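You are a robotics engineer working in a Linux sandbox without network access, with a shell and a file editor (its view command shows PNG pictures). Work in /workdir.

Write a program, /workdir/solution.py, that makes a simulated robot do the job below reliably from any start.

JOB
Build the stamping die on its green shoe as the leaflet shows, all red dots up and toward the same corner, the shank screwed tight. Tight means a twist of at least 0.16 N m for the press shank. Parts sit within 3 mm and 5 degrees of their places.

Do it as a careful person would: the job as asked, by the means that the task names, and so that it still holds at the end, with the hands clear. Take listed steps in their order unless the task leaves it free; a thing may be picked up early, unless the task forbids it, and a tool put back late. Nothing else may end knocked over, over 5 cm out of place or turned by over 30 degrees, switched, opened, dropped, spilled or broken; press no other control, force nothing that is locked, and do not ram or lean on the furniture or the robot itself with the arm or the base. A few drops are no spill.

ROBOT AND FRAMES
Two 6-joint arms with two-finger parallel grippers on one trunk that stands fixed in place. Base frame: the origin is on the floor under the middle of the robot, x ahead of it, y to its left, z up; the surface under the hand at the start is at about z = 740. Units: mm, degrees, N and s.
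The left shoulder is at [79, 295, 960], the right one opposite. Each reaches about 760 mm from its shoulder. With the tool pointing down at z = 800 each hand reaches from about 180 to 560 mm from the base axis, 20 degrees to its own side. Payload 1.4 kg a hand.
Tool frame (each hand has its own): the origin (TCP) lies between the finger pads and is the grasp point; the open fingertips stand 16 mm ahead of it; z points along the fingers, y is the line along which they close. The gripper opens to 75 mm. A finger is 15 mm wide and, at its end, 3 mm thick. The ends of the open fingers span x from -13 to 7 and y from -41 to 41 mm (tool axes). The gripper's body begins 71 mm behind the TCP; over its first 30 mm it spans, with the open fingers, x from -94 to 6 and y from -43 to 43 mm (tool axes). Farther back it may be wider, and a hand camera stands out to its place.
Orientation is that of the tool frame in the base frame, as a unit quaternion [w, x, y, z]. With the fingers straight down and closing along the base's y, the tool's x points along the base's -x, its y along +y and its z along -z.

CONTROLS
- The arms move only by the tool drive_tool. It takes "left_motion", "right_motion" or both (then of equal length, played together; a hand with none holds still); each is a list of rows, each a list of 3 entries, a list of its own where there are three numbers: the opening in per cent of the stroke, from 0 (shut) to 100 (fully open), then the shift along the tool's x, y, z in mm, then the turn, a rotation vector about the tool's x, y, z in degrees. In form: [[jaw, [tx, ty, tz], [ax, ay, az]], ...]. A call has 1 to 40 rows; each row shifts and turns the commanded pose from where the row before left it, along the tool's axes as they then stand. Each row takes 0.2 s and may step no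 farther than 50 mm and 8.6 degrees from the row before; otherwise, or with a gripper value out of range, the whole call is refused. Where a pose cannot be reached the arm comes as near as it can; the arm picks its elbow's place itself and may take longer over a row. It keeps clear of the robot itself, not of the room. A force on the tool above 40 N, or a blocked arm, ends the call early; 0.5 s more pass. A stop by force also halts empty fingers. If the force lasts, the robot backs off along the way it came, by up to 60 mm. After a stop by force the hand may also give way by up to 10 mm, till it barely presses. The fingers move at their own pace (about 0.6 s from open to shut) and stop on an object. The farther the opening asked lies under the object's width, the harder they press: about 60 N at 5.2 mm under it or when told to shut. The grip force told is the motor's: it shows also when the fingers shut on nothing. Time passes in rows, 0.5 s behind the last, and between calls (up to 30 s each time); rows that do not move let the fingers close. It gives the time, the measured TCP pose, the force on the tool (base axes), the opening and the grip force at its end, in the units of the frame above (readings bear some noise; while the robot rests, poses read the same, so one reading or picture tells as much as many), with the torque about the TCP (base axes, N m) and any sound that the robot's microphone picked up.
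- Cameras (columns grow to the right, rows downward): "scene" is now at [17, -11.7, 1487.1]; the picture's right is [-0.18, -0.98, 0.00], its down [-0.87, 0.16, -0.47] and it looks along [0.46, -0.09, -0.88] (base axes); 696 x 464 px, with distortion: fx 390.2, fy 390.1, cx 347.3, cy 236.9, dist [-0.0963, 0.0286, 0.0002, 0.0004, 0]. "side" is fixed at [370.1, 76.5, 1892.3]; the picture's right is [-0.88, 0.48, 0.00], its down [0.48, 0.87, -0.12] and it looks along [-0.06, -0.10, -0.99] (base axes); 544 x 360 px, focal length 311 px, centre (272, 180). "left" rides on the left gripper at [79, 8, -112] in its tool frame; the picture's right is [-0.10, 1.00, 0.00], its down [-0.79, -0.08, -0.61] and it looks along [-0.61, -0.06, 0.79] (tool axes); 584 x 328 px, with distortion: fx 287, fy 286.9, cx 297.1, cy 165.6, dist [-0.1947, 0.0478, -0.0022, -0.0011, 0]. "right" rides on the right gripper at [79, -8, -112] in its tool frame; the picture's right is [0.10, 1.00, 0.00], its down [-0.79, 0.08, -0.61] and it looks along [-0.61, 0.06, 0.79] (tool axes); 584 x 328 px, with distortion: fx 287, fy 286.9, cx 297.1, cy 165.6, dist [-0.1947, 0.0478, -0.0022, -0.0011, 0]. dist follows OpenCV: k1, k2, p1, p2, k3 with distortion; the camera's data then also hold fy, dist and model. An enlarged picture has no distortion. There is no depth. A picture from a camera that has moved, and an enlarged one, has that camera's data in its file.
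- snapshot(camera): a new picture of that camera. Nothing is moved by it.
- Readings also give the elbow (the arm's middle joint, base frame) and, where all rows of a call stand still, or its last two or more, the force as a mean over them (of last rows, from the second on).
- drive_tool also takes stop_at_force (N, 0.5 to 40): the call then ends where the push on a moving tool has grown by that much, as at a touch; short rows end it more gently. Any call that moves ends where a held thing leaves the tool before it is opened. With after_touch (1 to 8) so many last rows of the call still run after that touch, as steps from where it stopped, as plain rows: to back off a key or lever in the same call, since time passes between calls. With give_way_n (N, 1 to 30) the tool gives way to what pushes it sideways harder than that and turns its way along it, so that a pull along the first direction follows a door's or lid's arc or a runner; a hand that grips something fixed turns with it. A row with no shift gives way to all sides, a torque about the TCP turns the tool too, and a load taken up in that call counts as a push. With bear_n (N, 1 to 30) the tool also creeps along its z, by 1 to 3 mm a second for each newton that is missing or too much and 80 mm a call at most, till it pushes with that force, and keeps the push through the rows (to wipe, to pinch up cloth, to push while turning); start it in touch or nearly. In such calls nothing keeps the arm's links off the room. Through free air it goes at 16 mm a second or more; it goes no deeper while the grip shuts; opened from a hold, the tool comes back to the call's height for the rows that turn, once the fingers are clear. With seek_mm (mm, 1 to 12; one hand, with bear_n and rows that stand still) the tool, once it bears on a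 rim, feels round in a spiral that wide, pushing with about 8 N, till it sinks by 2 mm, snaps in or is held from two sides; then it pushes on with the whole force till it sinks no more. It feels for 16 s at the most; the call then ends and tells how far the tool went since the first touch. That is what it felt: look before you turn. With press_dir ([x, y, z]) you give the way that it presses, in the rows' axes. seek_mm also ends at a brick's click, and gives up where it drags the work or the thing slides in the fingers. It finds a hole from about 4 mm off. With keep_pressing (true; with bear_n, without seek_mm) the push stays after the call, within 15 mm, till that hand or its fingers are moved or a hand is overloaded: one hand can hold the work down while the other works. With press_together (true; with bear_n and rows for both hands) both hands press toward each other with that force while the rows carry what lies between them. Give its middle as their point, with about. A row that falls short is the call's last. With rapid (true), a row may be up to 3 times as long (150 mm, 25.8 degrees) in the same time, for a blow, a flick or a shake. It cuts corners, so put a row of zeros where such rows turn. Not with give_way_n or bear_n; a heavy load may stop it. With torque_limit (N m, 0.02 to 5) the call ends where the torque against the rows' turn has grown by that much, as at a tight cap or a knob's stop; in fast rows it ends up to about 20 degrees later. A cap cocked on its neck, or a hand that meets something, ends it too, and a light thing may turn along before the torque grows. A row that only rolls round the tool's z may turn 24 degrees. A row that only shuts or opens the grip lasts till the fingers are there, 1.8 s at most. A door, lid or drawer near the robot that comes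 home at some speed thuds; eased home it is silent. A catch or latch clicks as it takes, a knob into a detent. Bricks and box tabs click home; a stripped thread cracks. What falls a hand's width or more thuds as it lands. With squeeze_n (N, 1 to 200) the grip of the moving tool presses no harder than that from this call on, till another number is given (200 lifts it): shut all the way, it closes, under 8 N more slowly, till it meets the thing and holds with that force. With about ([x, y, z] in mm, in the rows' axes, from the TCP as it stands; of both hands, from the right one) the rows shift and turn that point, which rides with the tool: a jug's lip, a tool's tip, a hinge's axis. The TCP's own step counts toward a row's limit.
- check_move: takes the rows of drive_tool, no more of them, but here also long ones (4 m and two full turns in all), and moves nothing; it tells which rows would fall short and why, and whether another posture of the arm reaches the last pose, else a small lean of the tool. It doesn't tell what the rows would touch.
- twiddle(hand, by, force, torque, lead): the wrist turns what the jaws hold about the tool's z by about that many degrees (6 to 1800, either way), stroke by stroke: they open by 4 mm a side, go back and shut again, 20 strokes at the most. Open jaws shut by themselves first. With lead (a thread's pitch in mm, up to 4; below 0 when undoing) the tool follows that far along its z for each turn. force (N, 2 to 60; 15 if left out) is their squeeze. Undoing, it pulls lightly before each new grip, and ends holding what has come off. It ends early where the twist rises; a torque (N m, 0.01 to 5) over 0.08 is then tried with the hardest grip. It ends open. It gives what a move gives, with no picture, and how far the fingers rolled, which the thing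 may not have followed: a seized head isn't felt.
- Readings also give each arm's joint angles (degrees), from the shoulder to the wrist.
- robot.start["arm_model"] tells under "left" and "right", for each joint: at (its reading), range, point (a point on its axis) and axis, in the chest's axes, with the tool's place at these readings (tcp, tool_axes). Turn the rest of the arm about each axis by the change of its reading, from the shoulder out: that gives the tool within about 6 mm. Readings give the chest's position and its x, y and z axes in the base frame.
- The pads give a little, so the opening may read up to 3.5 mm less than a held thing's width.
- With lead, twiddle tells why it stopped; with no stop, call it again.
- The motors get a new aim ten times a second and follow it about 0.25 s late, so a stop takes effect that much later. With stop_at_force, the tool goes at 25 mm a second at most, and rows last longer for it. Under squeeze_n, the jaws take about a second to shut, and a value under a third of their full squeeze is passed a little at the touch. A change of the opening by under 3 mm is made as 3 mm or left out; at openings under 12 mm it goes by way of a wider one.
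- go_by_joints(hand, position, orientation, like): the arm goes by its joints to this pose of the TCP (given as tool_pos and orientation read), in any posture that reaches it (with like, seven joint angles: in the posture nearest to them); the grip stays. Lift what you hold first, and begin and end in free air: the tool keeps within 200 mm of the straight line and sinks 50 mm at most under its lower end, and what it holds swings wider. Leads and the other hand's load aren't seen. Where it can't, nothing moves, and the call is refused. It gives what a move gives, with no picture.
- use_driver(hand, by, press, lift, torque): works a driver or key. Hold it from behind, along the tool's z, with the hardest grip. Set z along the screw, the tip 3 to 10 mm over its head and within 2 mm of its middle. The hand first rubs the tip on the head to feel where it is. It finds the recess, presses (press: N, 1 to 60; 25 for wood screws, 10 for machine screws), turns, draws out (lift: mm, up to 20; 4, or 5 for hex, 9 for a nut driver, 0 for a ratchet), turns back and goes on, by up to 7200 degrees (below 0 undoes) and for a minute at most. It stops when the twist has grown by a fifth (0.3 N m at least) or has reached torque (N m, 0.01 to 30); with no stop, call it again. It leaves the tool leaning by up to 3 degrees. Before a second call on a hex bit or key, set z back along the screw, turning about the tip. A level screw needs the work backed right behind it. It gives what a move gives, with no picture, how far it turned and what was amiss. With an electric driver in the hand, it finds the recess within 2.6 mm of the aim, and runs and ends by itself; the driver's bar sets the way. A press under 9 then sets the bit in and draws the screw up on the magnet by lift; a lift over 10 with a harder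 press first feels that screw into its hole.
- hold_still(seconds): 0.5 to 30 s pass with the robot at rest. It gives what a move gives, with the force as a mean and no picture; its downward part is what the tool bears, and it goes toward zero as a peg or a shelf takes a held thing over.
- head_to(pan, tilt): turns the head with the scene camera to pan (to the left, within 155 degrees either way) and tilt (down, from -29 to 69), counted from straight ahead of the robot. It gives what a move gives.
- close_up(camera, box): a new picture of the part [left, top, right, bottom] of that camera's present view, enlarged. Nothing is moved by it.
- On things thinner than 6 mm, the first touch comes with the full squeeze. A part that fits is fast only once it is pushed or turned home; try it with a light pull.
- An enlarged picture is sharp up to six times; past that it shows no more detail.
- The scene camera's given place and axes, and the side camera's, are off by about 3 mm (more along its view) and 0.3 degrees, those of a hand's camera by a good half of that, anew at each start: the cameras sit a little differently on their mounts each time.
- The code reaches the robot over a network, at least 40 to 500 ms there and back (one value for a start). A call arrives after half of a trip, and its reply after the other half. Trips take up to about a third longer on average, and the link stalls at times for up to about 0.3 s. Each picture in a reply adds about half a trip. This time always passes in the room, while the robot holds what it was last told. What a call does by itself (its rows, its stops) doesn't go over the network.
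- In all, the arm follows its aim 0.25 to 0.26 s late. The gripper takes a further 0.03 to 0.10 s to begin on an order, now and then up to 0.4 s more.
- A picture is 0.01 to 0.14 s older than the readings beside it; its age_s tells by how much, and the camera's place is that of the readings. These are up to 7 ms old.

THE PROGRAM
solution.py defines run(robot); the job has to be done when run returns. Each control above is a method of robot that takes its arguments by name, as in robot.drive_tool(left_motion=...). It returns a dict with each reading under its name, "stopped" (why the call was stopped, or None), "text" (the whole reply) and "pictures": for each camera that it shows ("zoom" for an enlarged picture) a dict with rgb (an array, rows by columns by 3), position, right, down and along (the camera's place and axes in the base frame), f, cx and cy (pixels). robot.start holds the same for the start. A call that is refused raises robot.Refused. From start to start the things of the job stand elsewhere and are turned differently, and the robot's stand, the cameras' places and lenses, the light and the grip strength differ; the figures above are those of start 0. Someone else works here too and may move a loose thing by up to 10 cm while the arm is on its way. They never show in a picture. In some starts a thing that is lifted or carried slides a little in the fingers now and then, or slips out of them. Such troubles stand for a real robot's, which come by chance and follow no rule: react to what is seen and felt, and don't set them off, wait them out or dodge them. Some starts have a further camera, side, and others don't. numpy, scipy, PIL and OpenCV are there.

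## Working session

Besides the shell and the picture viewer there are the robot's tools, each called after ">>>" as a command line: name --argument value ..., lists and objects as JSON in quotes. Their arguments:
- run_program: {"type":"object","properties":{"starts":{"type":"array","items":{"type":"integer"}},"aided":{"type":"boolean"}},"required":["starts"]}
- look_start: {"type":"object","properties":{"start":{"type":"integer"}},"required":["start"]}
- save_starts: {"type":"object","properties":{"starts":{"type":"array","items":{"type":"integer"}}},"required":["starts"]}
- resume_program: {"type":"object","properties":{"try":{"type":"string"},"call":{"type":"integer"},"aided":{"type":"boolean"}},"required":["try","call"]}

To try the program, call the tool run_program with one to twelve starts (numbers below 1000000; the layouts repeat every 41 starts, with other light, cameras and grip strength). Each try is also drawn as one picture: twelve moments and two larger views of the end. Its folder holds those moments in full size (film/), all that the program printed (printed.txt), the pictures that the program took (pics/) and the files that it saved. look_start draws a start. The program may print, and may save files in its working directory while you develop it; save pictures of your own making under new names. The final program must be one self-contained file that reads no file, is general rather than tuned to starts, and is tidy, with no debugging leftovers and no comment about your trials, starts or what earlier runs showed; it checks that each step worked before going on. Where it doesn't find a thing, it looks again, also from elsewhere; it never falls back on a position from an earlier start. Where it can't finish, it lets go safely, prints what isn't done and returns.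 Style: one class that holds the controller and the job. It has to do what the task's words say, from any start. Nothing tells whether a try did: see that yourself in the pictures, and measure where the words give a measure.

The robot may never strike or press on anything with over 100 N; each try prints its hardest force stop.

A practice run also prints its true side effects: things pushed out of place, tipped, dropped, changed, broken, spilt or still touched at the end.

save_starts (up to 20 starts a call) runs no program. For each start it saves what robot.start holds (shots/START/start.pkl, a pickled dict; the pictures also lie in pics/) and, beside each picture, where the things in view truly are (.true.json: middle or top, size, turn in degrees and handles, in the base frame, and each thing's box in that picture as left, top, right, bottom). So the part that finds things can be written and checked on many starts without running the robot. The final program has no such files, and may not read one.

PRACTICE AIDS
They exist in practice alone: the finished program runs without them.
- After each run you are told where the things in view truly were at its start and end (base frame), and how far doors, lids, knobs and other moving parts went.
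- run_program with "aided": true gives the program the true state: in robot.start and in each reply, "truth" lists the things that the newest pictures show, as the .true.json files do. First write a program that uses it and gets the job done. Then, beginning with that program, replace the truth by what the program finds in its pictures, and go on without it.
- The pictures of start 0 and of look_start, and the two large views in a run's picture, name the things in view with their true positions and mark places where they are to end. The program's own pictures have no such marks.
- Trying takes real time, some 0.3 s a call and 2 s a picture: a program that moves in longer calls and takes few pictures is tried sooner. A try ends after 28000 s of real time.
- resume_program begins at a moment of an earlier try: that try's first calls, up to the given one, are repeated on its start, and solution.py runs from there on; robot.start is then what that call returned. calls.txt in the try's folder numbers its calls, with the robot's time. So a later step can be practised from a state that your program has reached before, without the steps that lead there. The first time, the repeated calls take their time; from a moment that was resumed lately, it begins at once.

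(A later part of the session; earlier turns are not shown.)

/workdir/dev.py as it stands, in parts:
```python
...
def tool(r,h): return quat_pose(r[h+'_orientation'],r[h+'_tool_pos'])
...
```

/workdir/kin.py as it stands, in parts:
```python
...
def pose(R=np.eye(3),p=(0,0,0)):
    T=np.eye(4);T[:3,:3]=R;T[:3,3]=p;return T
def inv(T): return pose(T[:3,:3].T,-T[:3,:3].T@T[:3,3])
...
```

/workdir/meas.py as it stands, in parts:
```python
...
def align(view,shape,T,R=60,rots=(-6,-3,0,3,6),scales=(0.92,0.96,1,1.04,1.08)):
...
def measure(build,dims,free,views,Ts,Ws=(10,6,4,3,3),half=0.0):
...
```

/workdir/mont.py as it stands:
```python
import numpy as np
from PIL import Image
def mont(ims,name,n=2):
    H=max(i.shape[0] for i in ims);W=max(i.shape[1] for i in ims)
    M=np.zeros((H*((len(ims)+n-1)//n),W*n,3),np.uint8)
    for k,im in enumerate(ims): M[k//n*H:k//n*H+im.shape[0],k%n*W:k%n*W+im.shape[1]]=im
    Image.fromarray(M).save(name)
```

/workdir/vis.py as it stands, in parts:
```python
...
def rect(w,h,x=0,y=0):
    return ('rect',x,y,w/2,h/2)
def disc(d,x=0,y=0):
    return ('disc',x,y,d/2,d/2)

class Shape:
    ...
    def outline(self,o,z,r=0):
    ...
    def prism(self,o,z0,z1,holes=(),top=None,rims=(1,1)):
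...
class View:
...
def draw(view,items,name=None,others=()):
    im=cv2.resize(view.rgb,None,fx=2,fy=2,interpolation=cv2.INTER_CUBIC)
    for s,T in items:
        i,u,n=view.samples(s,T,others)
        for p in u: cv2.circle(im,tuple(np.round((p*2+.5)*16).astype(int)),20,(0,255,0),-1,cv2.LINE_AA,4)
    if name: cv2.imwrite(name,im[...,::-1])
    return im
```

View /workdir/v/a.png

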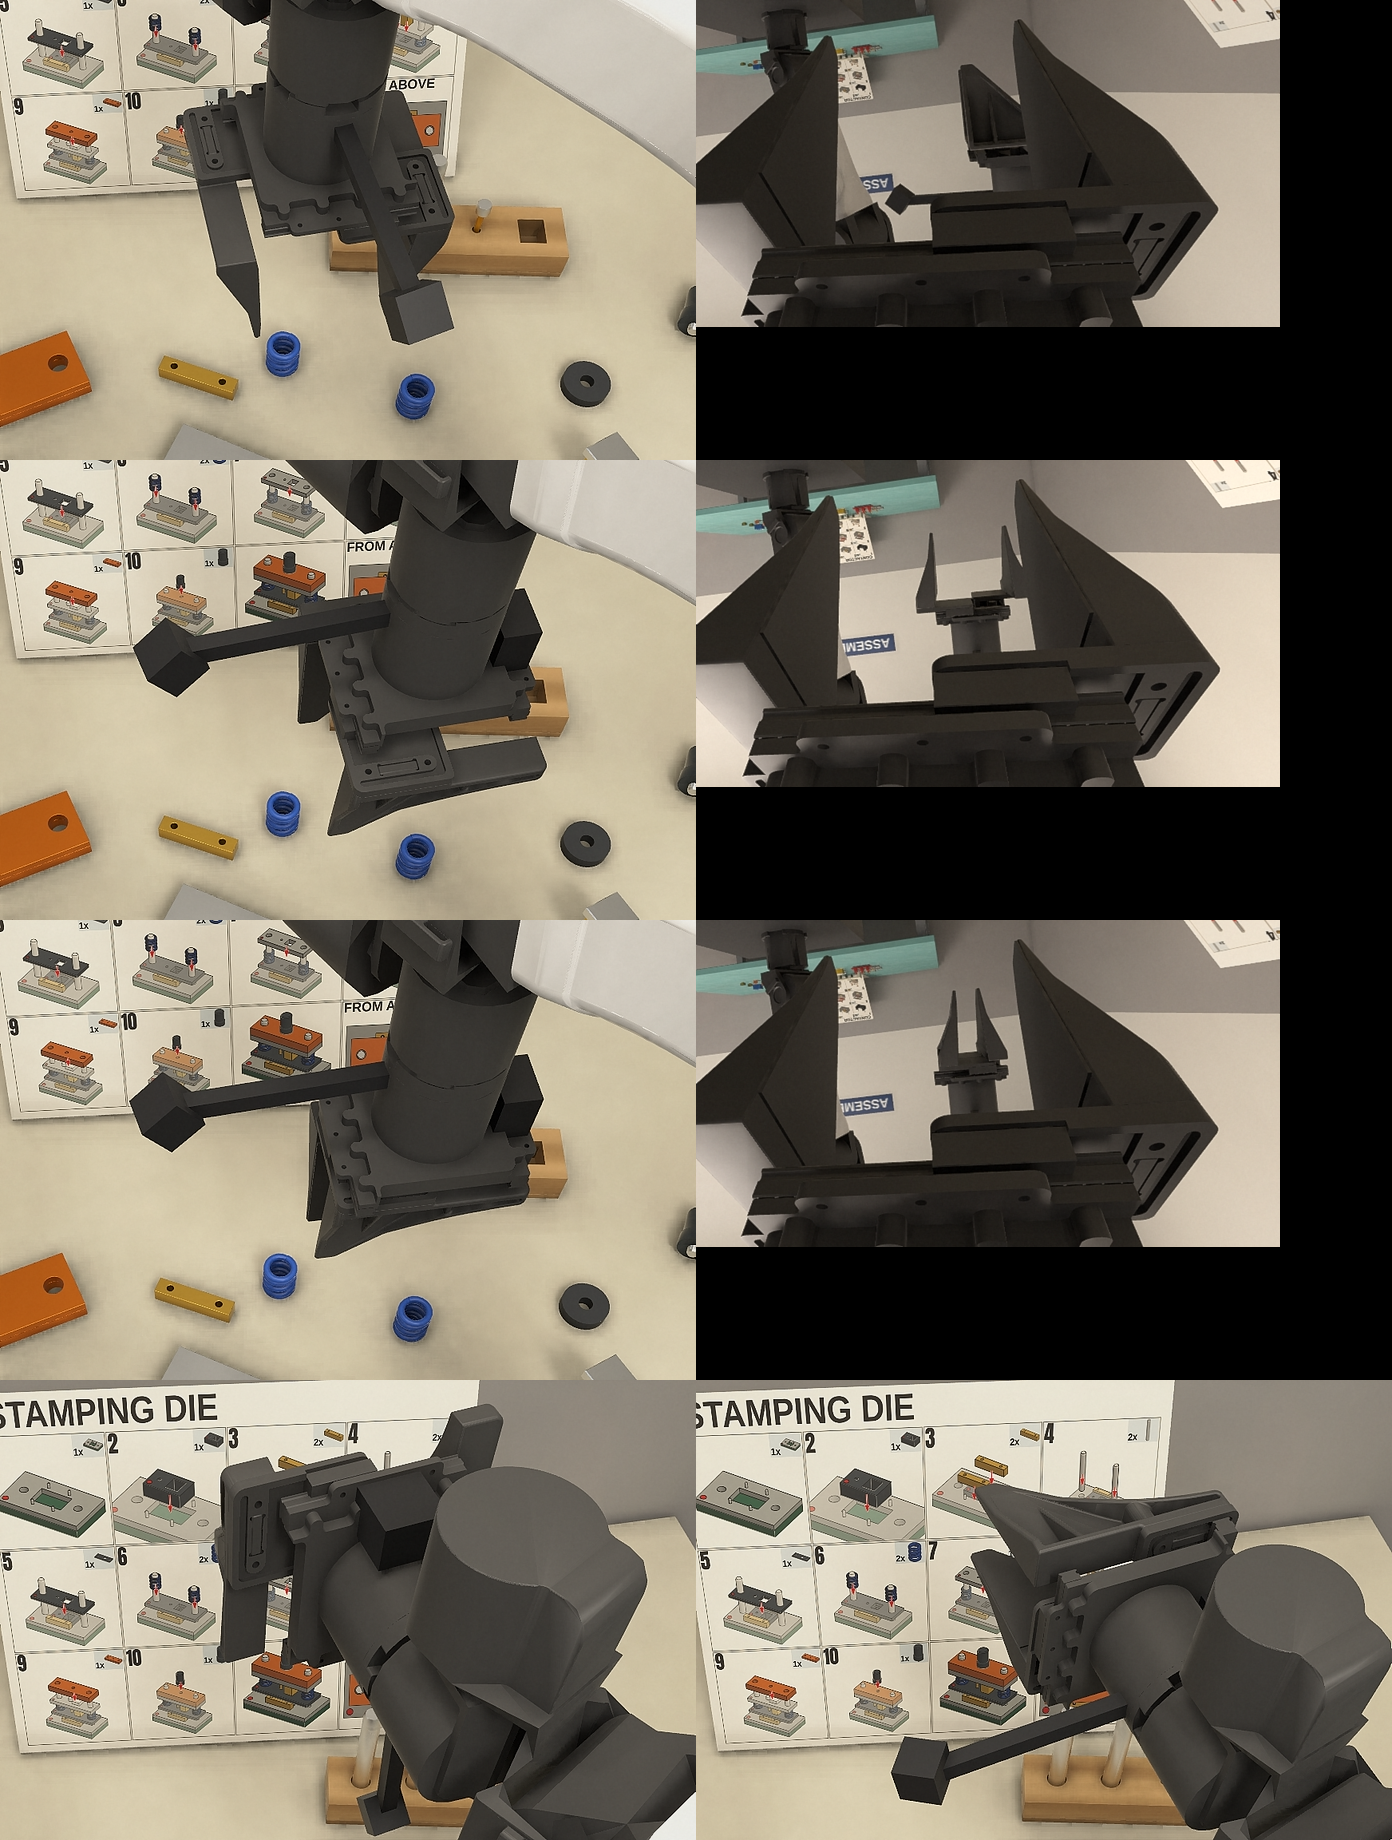

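View /workdir/v/b.png

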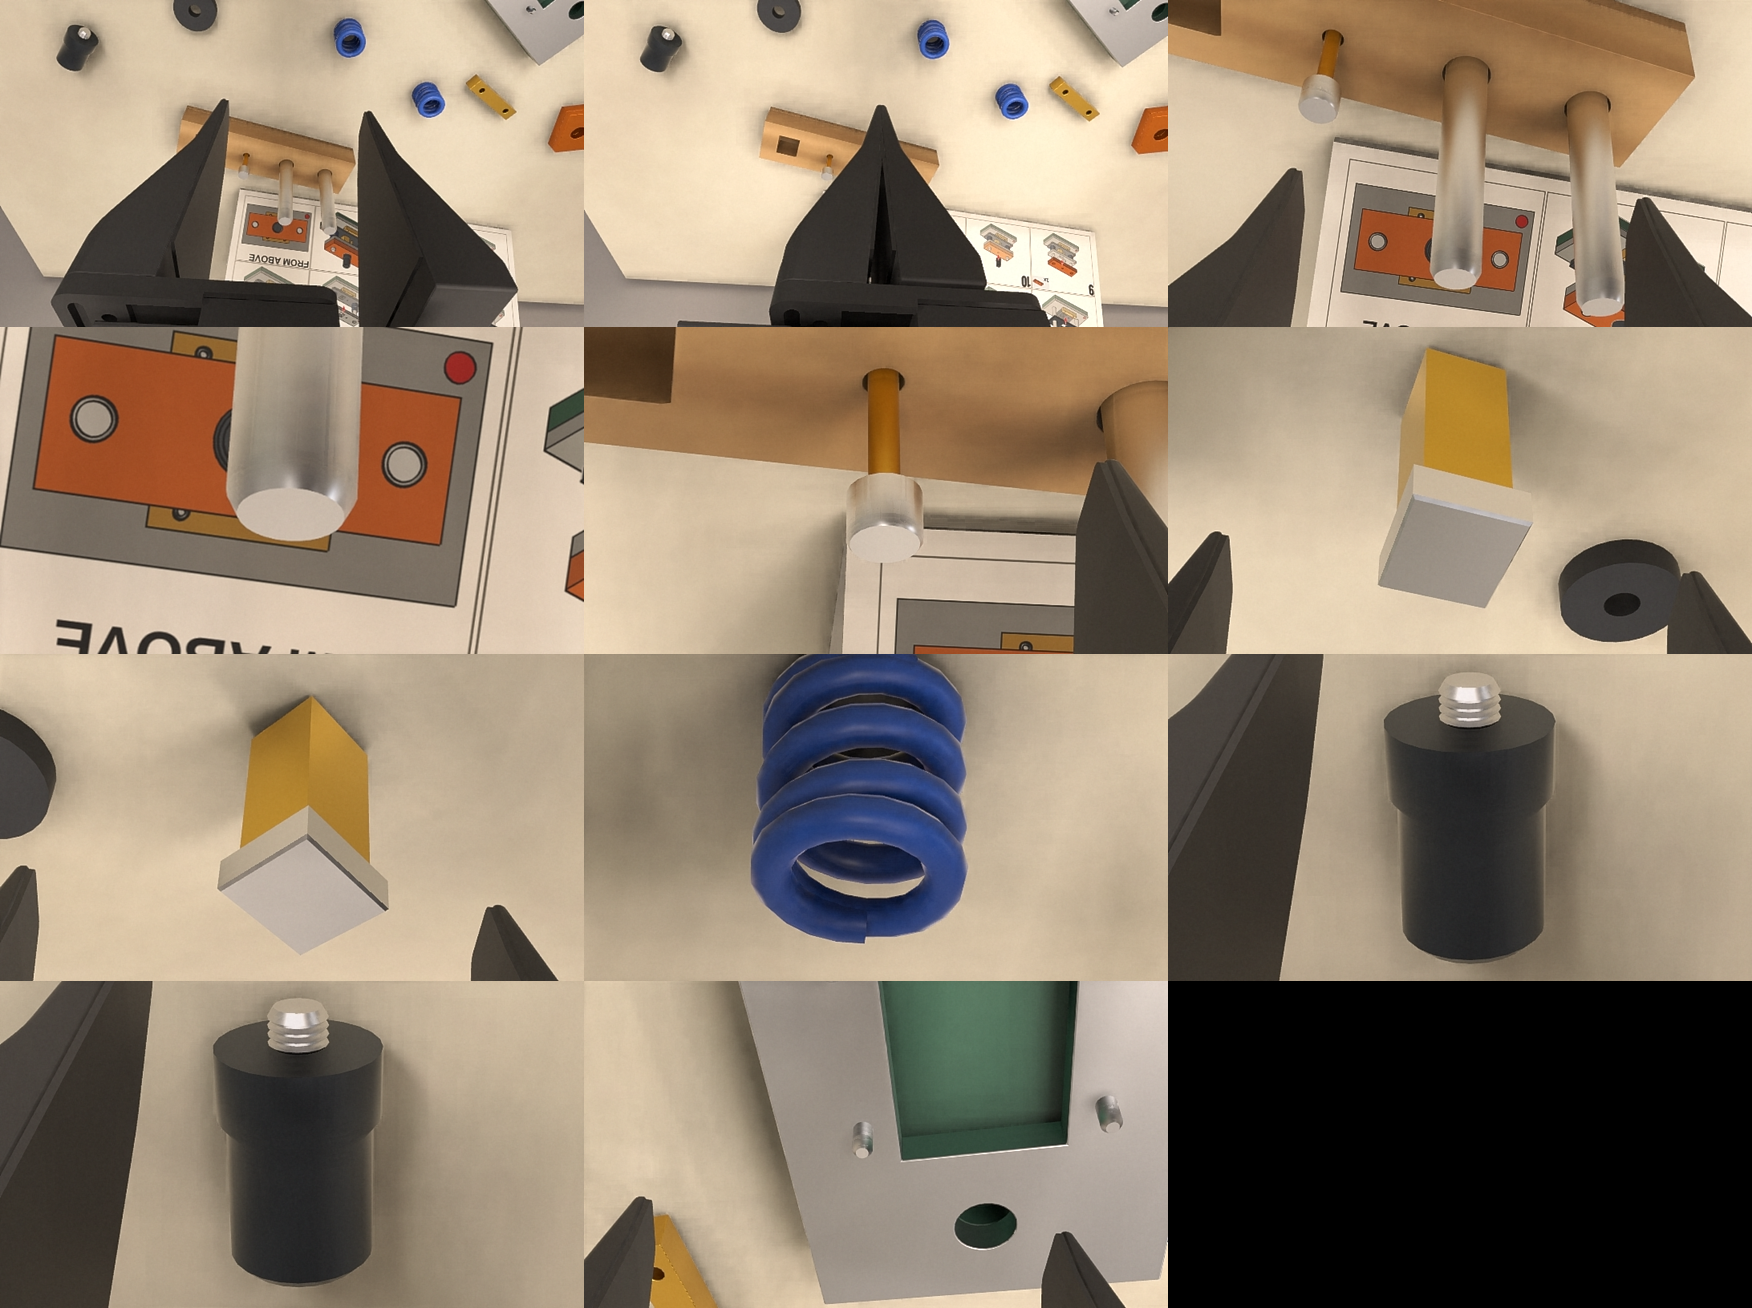

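```bash
cd /workdir; cat > m2.py <<'EOF'
from meas import *
from mont import *
import pickle,sys,json
np.set_printoptions(precision=2,suppress=True,linewidth=150)
A=pickle.load(open('runs/004_start0/log.pkl','rb'));B=pickle.load(open('runs/005_start0/log.pkl','rb'))
def up(x,y,yaw=0,z=740): return pose(rot([0,0,np.radians(yaw)]),[x,y,z])
def pillar(d):
    return Shape(2).prism(disc(d['D']),26,112-d['c'],rims=(0,0)).prism(disc(d['D']),112-d['c'],112,top=d['t'],rims=(0,1))
def rpunch(d):
    return Shape(1.5).prism(disc(d['d']),28,59-d['hh'],rims=(0,0)).prism(disc(d['D']),59-d['hh'],59-d['c'],rims=(1,0)).prism(disc(d['D']),59-d['c'],59,top=d['t'],rims=(0,1))
def square(d):
    s=Shape(1.5).prism(rect(d['w'],d['h']),0,59-d['hh']).prism(rect(d['W'],d['H']),59-d['hh'],59-d['c'])
    return s.prism(rect(d['W']-2*d['c2'],d['H']-2*d['c2']),59-d['c'],59,rims=(0,1))
def shank(d):
    s=Shape(1.5).prism(disc(d['D']),d['z1'],d['z2']).prism(disc(d['d']),d['z2'],47-d['c'],rims=(0,1)).prism(disc(d['d']),47-d['c'],47,top=d['t'],rims=(0,1))
    return s.prism(disc(d['td']),d['tc'],d['z1'],rims=(0,1)).prism(disc(d['tt']),0,d['tc'],top=d['td'],rims=(1,0))
def rest(d): return Shape(2).prism(disc(d['D']),0,d['H'],[disc(d['d'])])
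def block(d):
    return Shape(3).prism(rect(210,d['W']),0,d['H'],[disc(d['pd'],d['x1']),disc(d['pd'],d['x2']),disc(d['rd'],d['x3']),rect(d['sw'],d['sh'],d['x4'])])
def spring(d):
    s=Shape(2)
    for sg in(1,-1): s.outline(disc(d['D']),29.5,sg*d['r'])
    return s
Tsh=up(426,-509,-123,753.3)@pose(rot([0,np.radians(92),0]))@pose(p=[0,0,-23.5])
Tsh2=up(426,-509,57,753.3)@pose(rot([0,np.radians(92),0]))@pose(p=[0,0,-23.5])
print(Tsh,Tsh2)
Tsh=up(426,-509,-33,753.3)@pose(rot([0,np.radians(92),0]))@pose(p=[0,0,-23.5])
jobs={'pillar':(pillar,dict(D=16,c=3,t=12.8),['c','t'],up(550,-288,0,746),[B[14],B[13],A[6]]),
'rpunch':(rpunch,dict(d=5.5,D=13,hh=10,c=1,t=11),['d','hh','c','t'],up(539,-337,0,746),[B[15],A[34],A[11]]),
'square':(square,dict(w=21,h=24,W=27,H=30,hh=9,c=.6,c2=.6),['w','h','W','hh','c','c2'],up(291,-362,-162),[B[16],B[17],A[36],A[12]]),
'shank':(shank,dict(D=28,z1=7,z2=21,d=24,c=2,t=20,td=10,tc=2,tt=7),['z1','z2','d','c','t','td','tc','tt'],Tsh,[B[19],B[20],A[40],A[14]]),
'rest':(rest,dict(D=39,H=10,d=11),['D','d'],up(380,-390),[A[42],A[15]]),
'block':(block,dict(W=56,H=30,pd=18,x1=-75,x2=-25,x3=25,x4=75,rd=8,sw=24,sh=27),['W','H','pd','x1','x2','x3','x4','rd','sw','sh'],up(544,-313,-103),[A[11],A[16],A[6]]),
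'spring':(spring,dict(D=23.5,r=2.5),['r'],up(450,-140),[A[24],A[5]])}
ims=[]
for name,(b,d,free,Tw,ls) in jobs.items():
    vs=[View(l[2]) for l in ls]
    Ts=[align(v,b(d),inv(v.T)@Tw,R=130 if l[1]!='scene' else 20,scales=(.86,.89,0.92,0.95,.98,1,1.02,1.05) if l[1]!='scene' else (1,),rots=(0,)) for v,l in zip(vs,ls)]
    print(name); d,Ts=measure(b,d,free,vs,Ts,Ws=(12,10,8,6,4,3,3))
    for v,T in zip(vs,Ts):
        W=v.T@T; print('   seen at',W[:3,3]-Tw[:3,3],np.degrees(Rot.from_matrix(W[:3,:3]@Tw[:3,:3].T).as_rotvec()))
    for k in range(2 if name in('shank','square') else 1): ims.append(cv2.resize(draw(vs[k],[(b(d),Ts[k])]),(584,328),interpolation=cv2.INTER_AREA))
mont(ims,'v/a.png',3)
EOF
python3 m2.py
```

```text
[[   0.02    0.84   -0.54  438.79]
 [   0.03   -0.54   -0.84 -489.3 ]
 [  -1.      0.     -0.03  754.12]
 [   0.      0.      0.      1.  ]] [[  -0.02   -0.84    0.54  413.21]
 [  -0.03    0.54    0.84 -528.7 ]
 [  -1.      0.     -0.03  754.12]
 [   0.      0.      0.      1.  ]]
pillar
{'c': 4.74, 't': 12.93} med 0.12
   seen at [-4.06  0.12 -3.71] [-0.09  1.71 -4.1 ]
   seen at [-2.51  0.23 -4.01] [ 0.04  0.99 -1.61]
   seen at [ 2.33  2.3  -0.52] [-0.14 -0.22  0.44]
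rpunch
{'d': 5.55, 'hh': 10.21, 'c': 2.16, 't': 12.41} med 0.2
   seen at [-2.6   1.85 -4.76] [ -0.28   3.89 -12.13]
   seen at [-2.19  1.43 -4.25] [-0.1   4.12 -0.98]
   seen at [ 12.56  -3.62 -14.82] [0.22 0.13 0.2 ]
square
{'w': 21.18, 'h': 24.48, 'W': 27.34, 'hh': 10.44, 'c': 1.13, 'c2': 0.49} med 0.15
   seen at [-3.22 -0.34 -3.86] [ 0.31  2.37 -0.78]
   seen at [-2.87  7.11 -3.05] [ 0.95  2.08 -0.54]
   seen at [-3.82  2.61 -0.3 ] [ 0.4   2.78 -0.8 ]
   seen at [ 3.21 -0.19 -2.43] [-0.54 -0.18  0.12]
shank
{'z1': 6.96, 'z2': 20.5, 'd': 24.2, 'c': 1.93, 't': 19.87, 'td': 9.77, 'tc': 2.0, 'tt': 7.87} med 0.34
   seen at [-0.6   3.67  5.68] [-4.45  5.78 -2.73]
   seen at [-0.75  3.41  5.64] [-4.99  6.19 -2.69]
   seen at [-0.22  3.64  5.97] [ 6.1  -1.46 -3.39]
   seen at [1.56 4.74 2.7 ] [-3.03  1.64 -2.08]
rest
{'D': 39.91, 'd': 11.78} med 0.07
   seen at [-2.14  2.77  3.31] [ 0.07  2.27 -3.82]
   seen at [1.34 2.27 0.33] [ 0.04 -0.02 -0.03]
block
{'W': 56.03, 'H': 29.68, 'pd': 18.24, 'x1': -75.04, 'x2': -24.97, 'x3': 25.06, 'x4': 75.04, 'rd': 7.79, 'sw': 23.69, 'sh': 26.58} med 0.09
   seen at [0.73 4.24 1.57] [ 0.06 -0.08  0.72]
   seen at [0.44 4.31 1.93] [ 0.09 -0.08  0.74]
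   seen at [0.73 4.24 1.6 ] [ 0.09 -0.1   0.74]
spring
{'r': 2.7} med 0.21
   seen at [-0.69 -0.21 -0.13] [1.09 2.52 1.26]
   seen at [  9.88   0.28 -14.7 ] [0.05 0.78 0.83]
```

View /workdir/v/a.png

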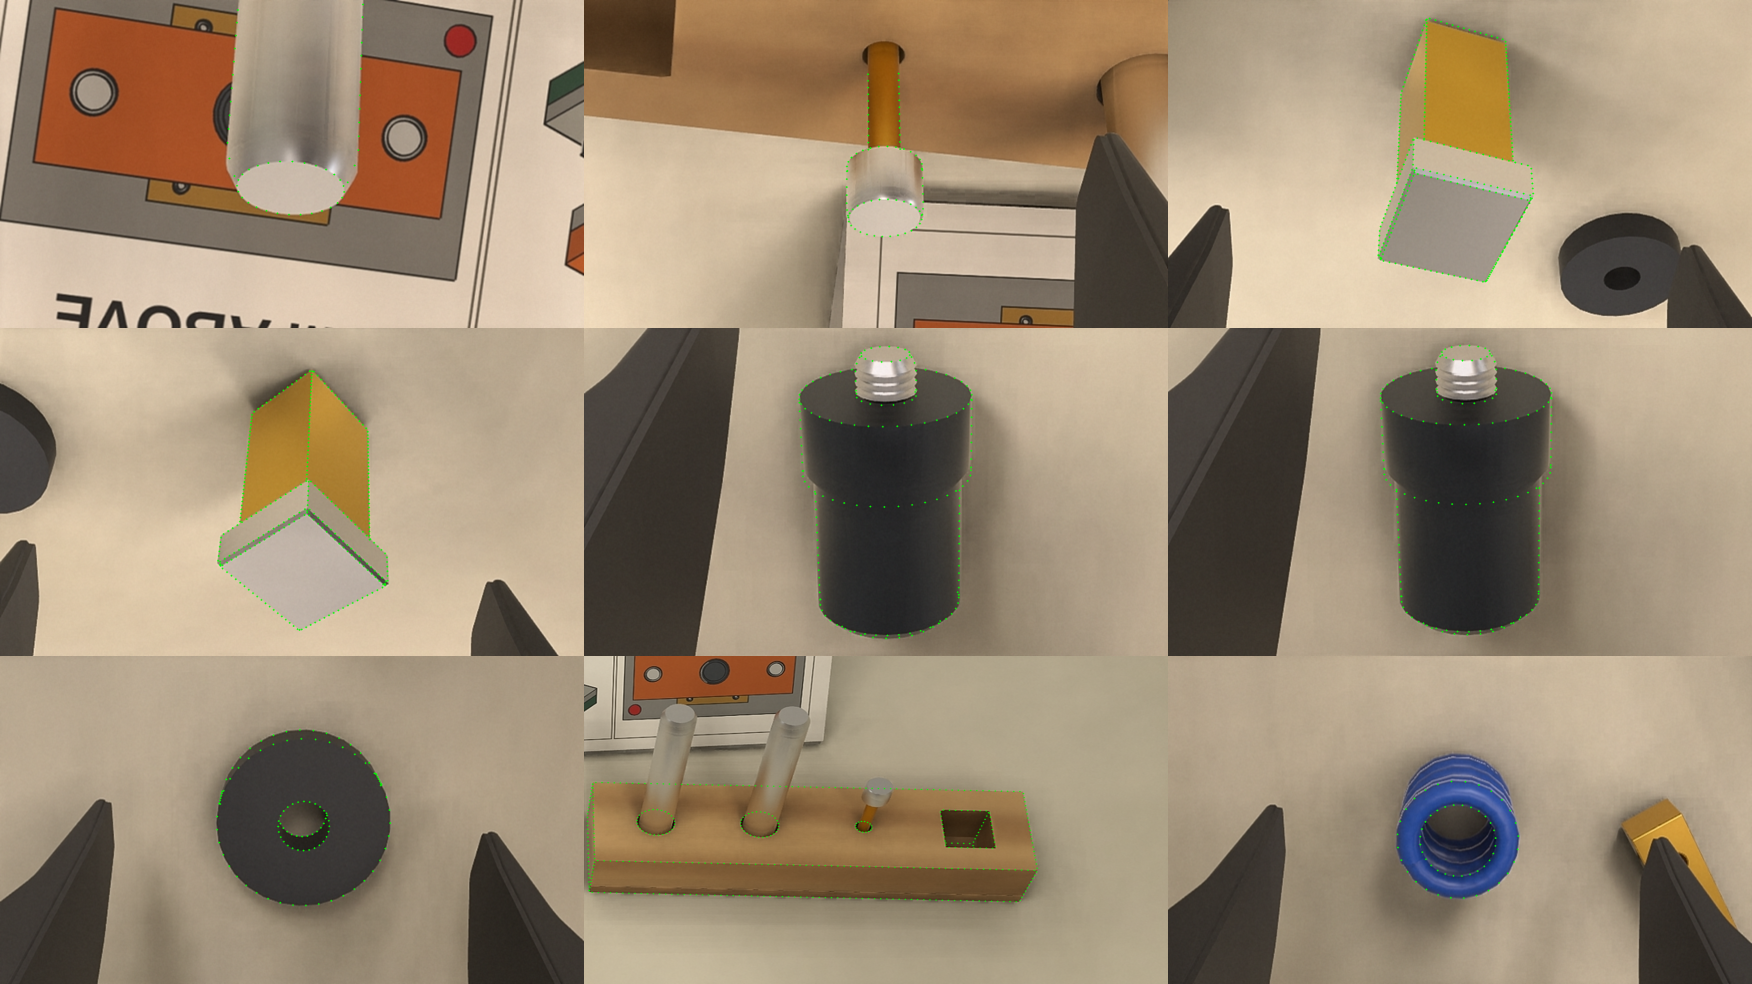

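```bash
cd /workdir; cat > m3.py <<'EOF'
from meas import *
from dev import tool
from mont import *
import pickle
np.set_printoptions(precision=2,suppress=True,linewidth=150)
B=pickle.load(open('runs/005_start0/log.pkl','rb'))
ims=[]
for i in (8,10):
    v=View(B[i][2]); print(B[i][3]['right_finger_gap'],v.f,v.c); M=inv(tool(B[i][3],'right'))@v.T; print(M)
    im=(255*(v.rgb/255.)**0.55).astype(np.uint8); im=cv2.resize(im,None,fx=2.5,fy=2.5,interpolation=cv2.INTER_CUBIC)[200:]
    ims.append(im)
mont(ims,'v/a.png',1)
EOF
python3 m3.py
```

```text
74.9 373.3 [294.5 155.3]
[[   0.1    -0.79   -0.61   78.68]
 [   1.      0.08    0.06   -8.1 ]
 [  -0.     -0.61    0.79 -112.22]
 [   0.      0.      0.      1.  ]]
30.0 373.3 [294.5 155.3]
[[   0.1    -0.79   -0.61   78.63]
 [   1.      0.08    0.06   -8.12]
 [   0.     -0.61    0.79 -112.39]
 [   0.      0.      0.      1.  ]]
```

View /workdir/v/a.png

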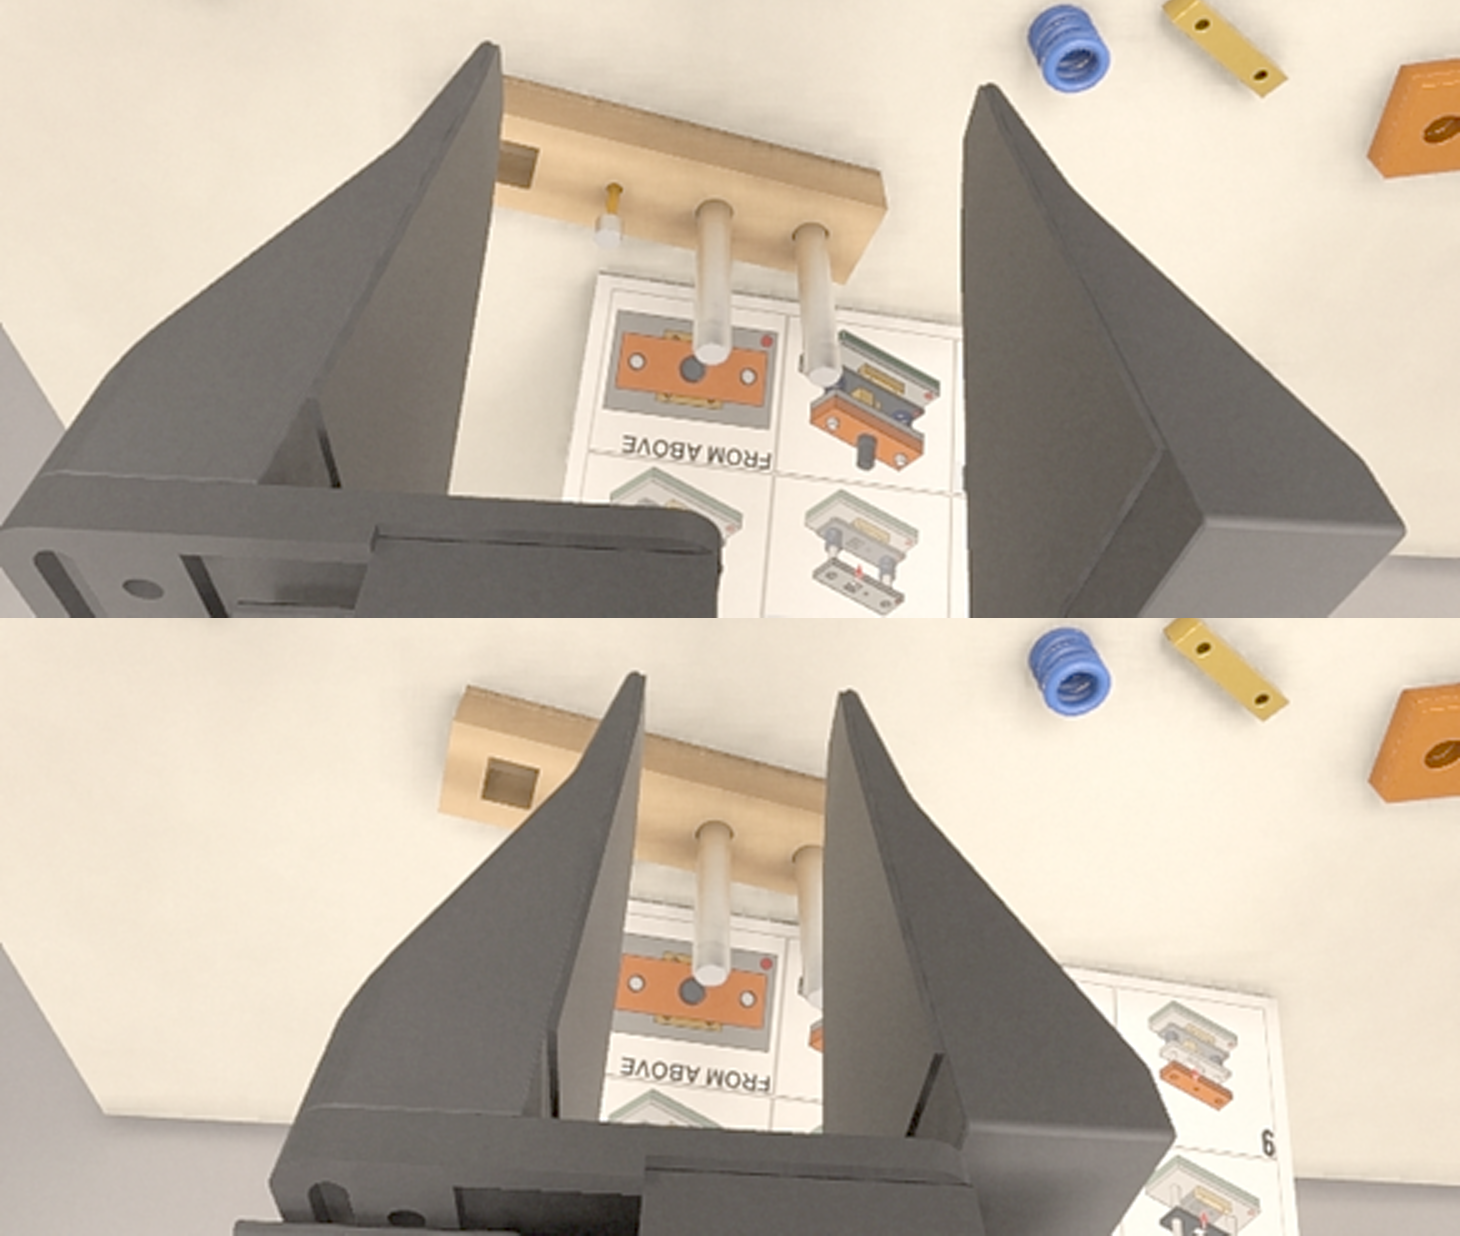

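```bash
cd /workdir; cat >> m3.py <<'EOF'
def ray(p,k):
    u=(np.array([p[0],p[1]+200-618*k])+.5)/2.5-.5; return M[:3,:3]@np.r_[(u-v.c)/v.f,1]
o=M[:3,3]
for name,sg,a,b in (('tip',1,(990,85),(848,691)),('okink',1,(1075,190),(915,800)),('oup',1,(1365,462),(1147,1072)),('ocorn',1,(1405,530),(1176,1136)),('ikink',1,(964,142),(830,750)),('ibase',1,(1160,452),(942,1055)),('c',1,(1205,517),(968,1121)),
   ('tip',-1,(490,42),(636,673)),('okink',-1,(402,143),(578,770)),('oup',-1,(122,360),(365,982)),('rack',-1,(372,528),(645,1158)),('rack2',-1,(720,535),(967,1160)),('o',-1,(42,474),(305,1105))):
    o1=o-[0,sg*74.9/2,0];o2=o-[0,sg*15,0];d1=ray(a,0);d2=ray(b,1)
    t=np.linalg.lstsq(np.c_[d1,-d2],o2-o1,rcond=None)[0]; print(name,sg,(o1+t[0]*d1+o2+t[1]*d2)/2*[1,sg,1])
for sg,pts in ((1,[(980,88),(964,142),(962,300),(965,450),(969,617),(1000,125),(1060,250),(1160,452)]),(-1,[(500,48),(503,100),(490,210),(470,350),(448,493),(488,80),(420,205),(315,397)])):
    print([ (o+ray(p,0)*(sg*37.45-o[1])/ray(p,0)[1])[[0,2]].round(1).tolist() for p in pts])
A=pickle.load(open('runs/004_start0/log.pkl','rb')); p=A[0][2]
K=np.array([[p['f'],0,p['cx']],[0,p['fy'],p['cy']],[0,0,1]]); R=np.array([p['right'],p['down'],p['along']]).T
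def hit(p,u,z):
    K=np.array([[p['f'],0,p['cx']],[0,p['fy'],p['cy']],[0,0,1]]); R=np.array([p['right'],p['down'],p['along']]).T
    d=R@np.r_[cv2.undistortPoints(np.array([[u]],float),K,np.array(p['dist']))[0,0],1]; return p['position']+d*(z-p['position'][2])/d[2]
for z in (880,893,900): print(z,[hit(p,u,z) for u in ((572,294),(634,442),(54,391))])
print('table',[hit(p,u,740) for u in((88,120),(521,63),(44,387),(640,283))]); print('leaflet foot',[hit(p,u,740) for u in((263,152),(437,143))],[hit(p,u,1005) for u in((246,15),(443,8))])
EOF
python3 m3.py | tail -22
```

```text
 [   0.     -0.61    0.79 -112.39]
 [   0.      0.      0.      1.  ]]
tip 1 [ 6.49  1.13 12.94]
okink 1 [  4.26   8.59 -10.54]
oup 1 [  6.56  24.3  -55.64]
ocorn 1 [  5.47  25.18 -62.18]
ikink 1 [-5.86  0.44 14.81]
ibase 1 [  4.43   4.65 -53.9 ]
c 1 [  6.11   5.18 -62.41]
tip -1 [ 5.22  1.79 15.1 ]
okink -1 [  6.39   6.87 -13.82]
oup -1 [  6.87  22.09 -52.11]
rack -1 [  6.96  -6.11 -68.56]
rack2 -1 [  3.83 -35.12 -65.27]
o -1 [  3.46  24.38 -63.06]
[[5.4, 13.7], [-5.0, 13.6], [-21.7, -6.2], [-34.6, -25.1], [-47.3, -44.3], [6.7, 1.2], [8.8, -28.6], [11.3, -59.4]]
[[5.1, 13.7], [-4.1, 13.5], [-15.8, 0.1], [-28.1, -17.7], [-38.7, -34.8], [4.8, 5.0], [9.4, -30.0], [13.6, -61.0]]
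880 [array([ 156.17, -421.86,  880.  ]), array([ -74.45, -417.28,  880.  ]), array([151.4 , 420.56, 880.  ])]
893 [array([ 153.19, -413.07,  893.  ]), array([ -72.49, -408.6 ,  893.  ]), array([148.52, 411.3 , 893.  ])]
900 [array([ 151.59, -408.34,  900.  ]), array([ -71.43, -403.92,  900.  ]), array([146.97, 406.32, 900.  ])]
table [array([887.51, 545.62, 740.  ]), array([ 884.64, -696.74,  740.  ]), array([192.88, 541.21, 740.  ]), array([ 181.08, -677.86,  740.  ])]
leaflet foot [array([675.73,  78.12, 740.  ]), array([ 625.45, -353.34,  740.  ])] [array([ 824.99,   55.41, 1005.  ]), array([ 773.55, -359.67, 1005.  ])]
```

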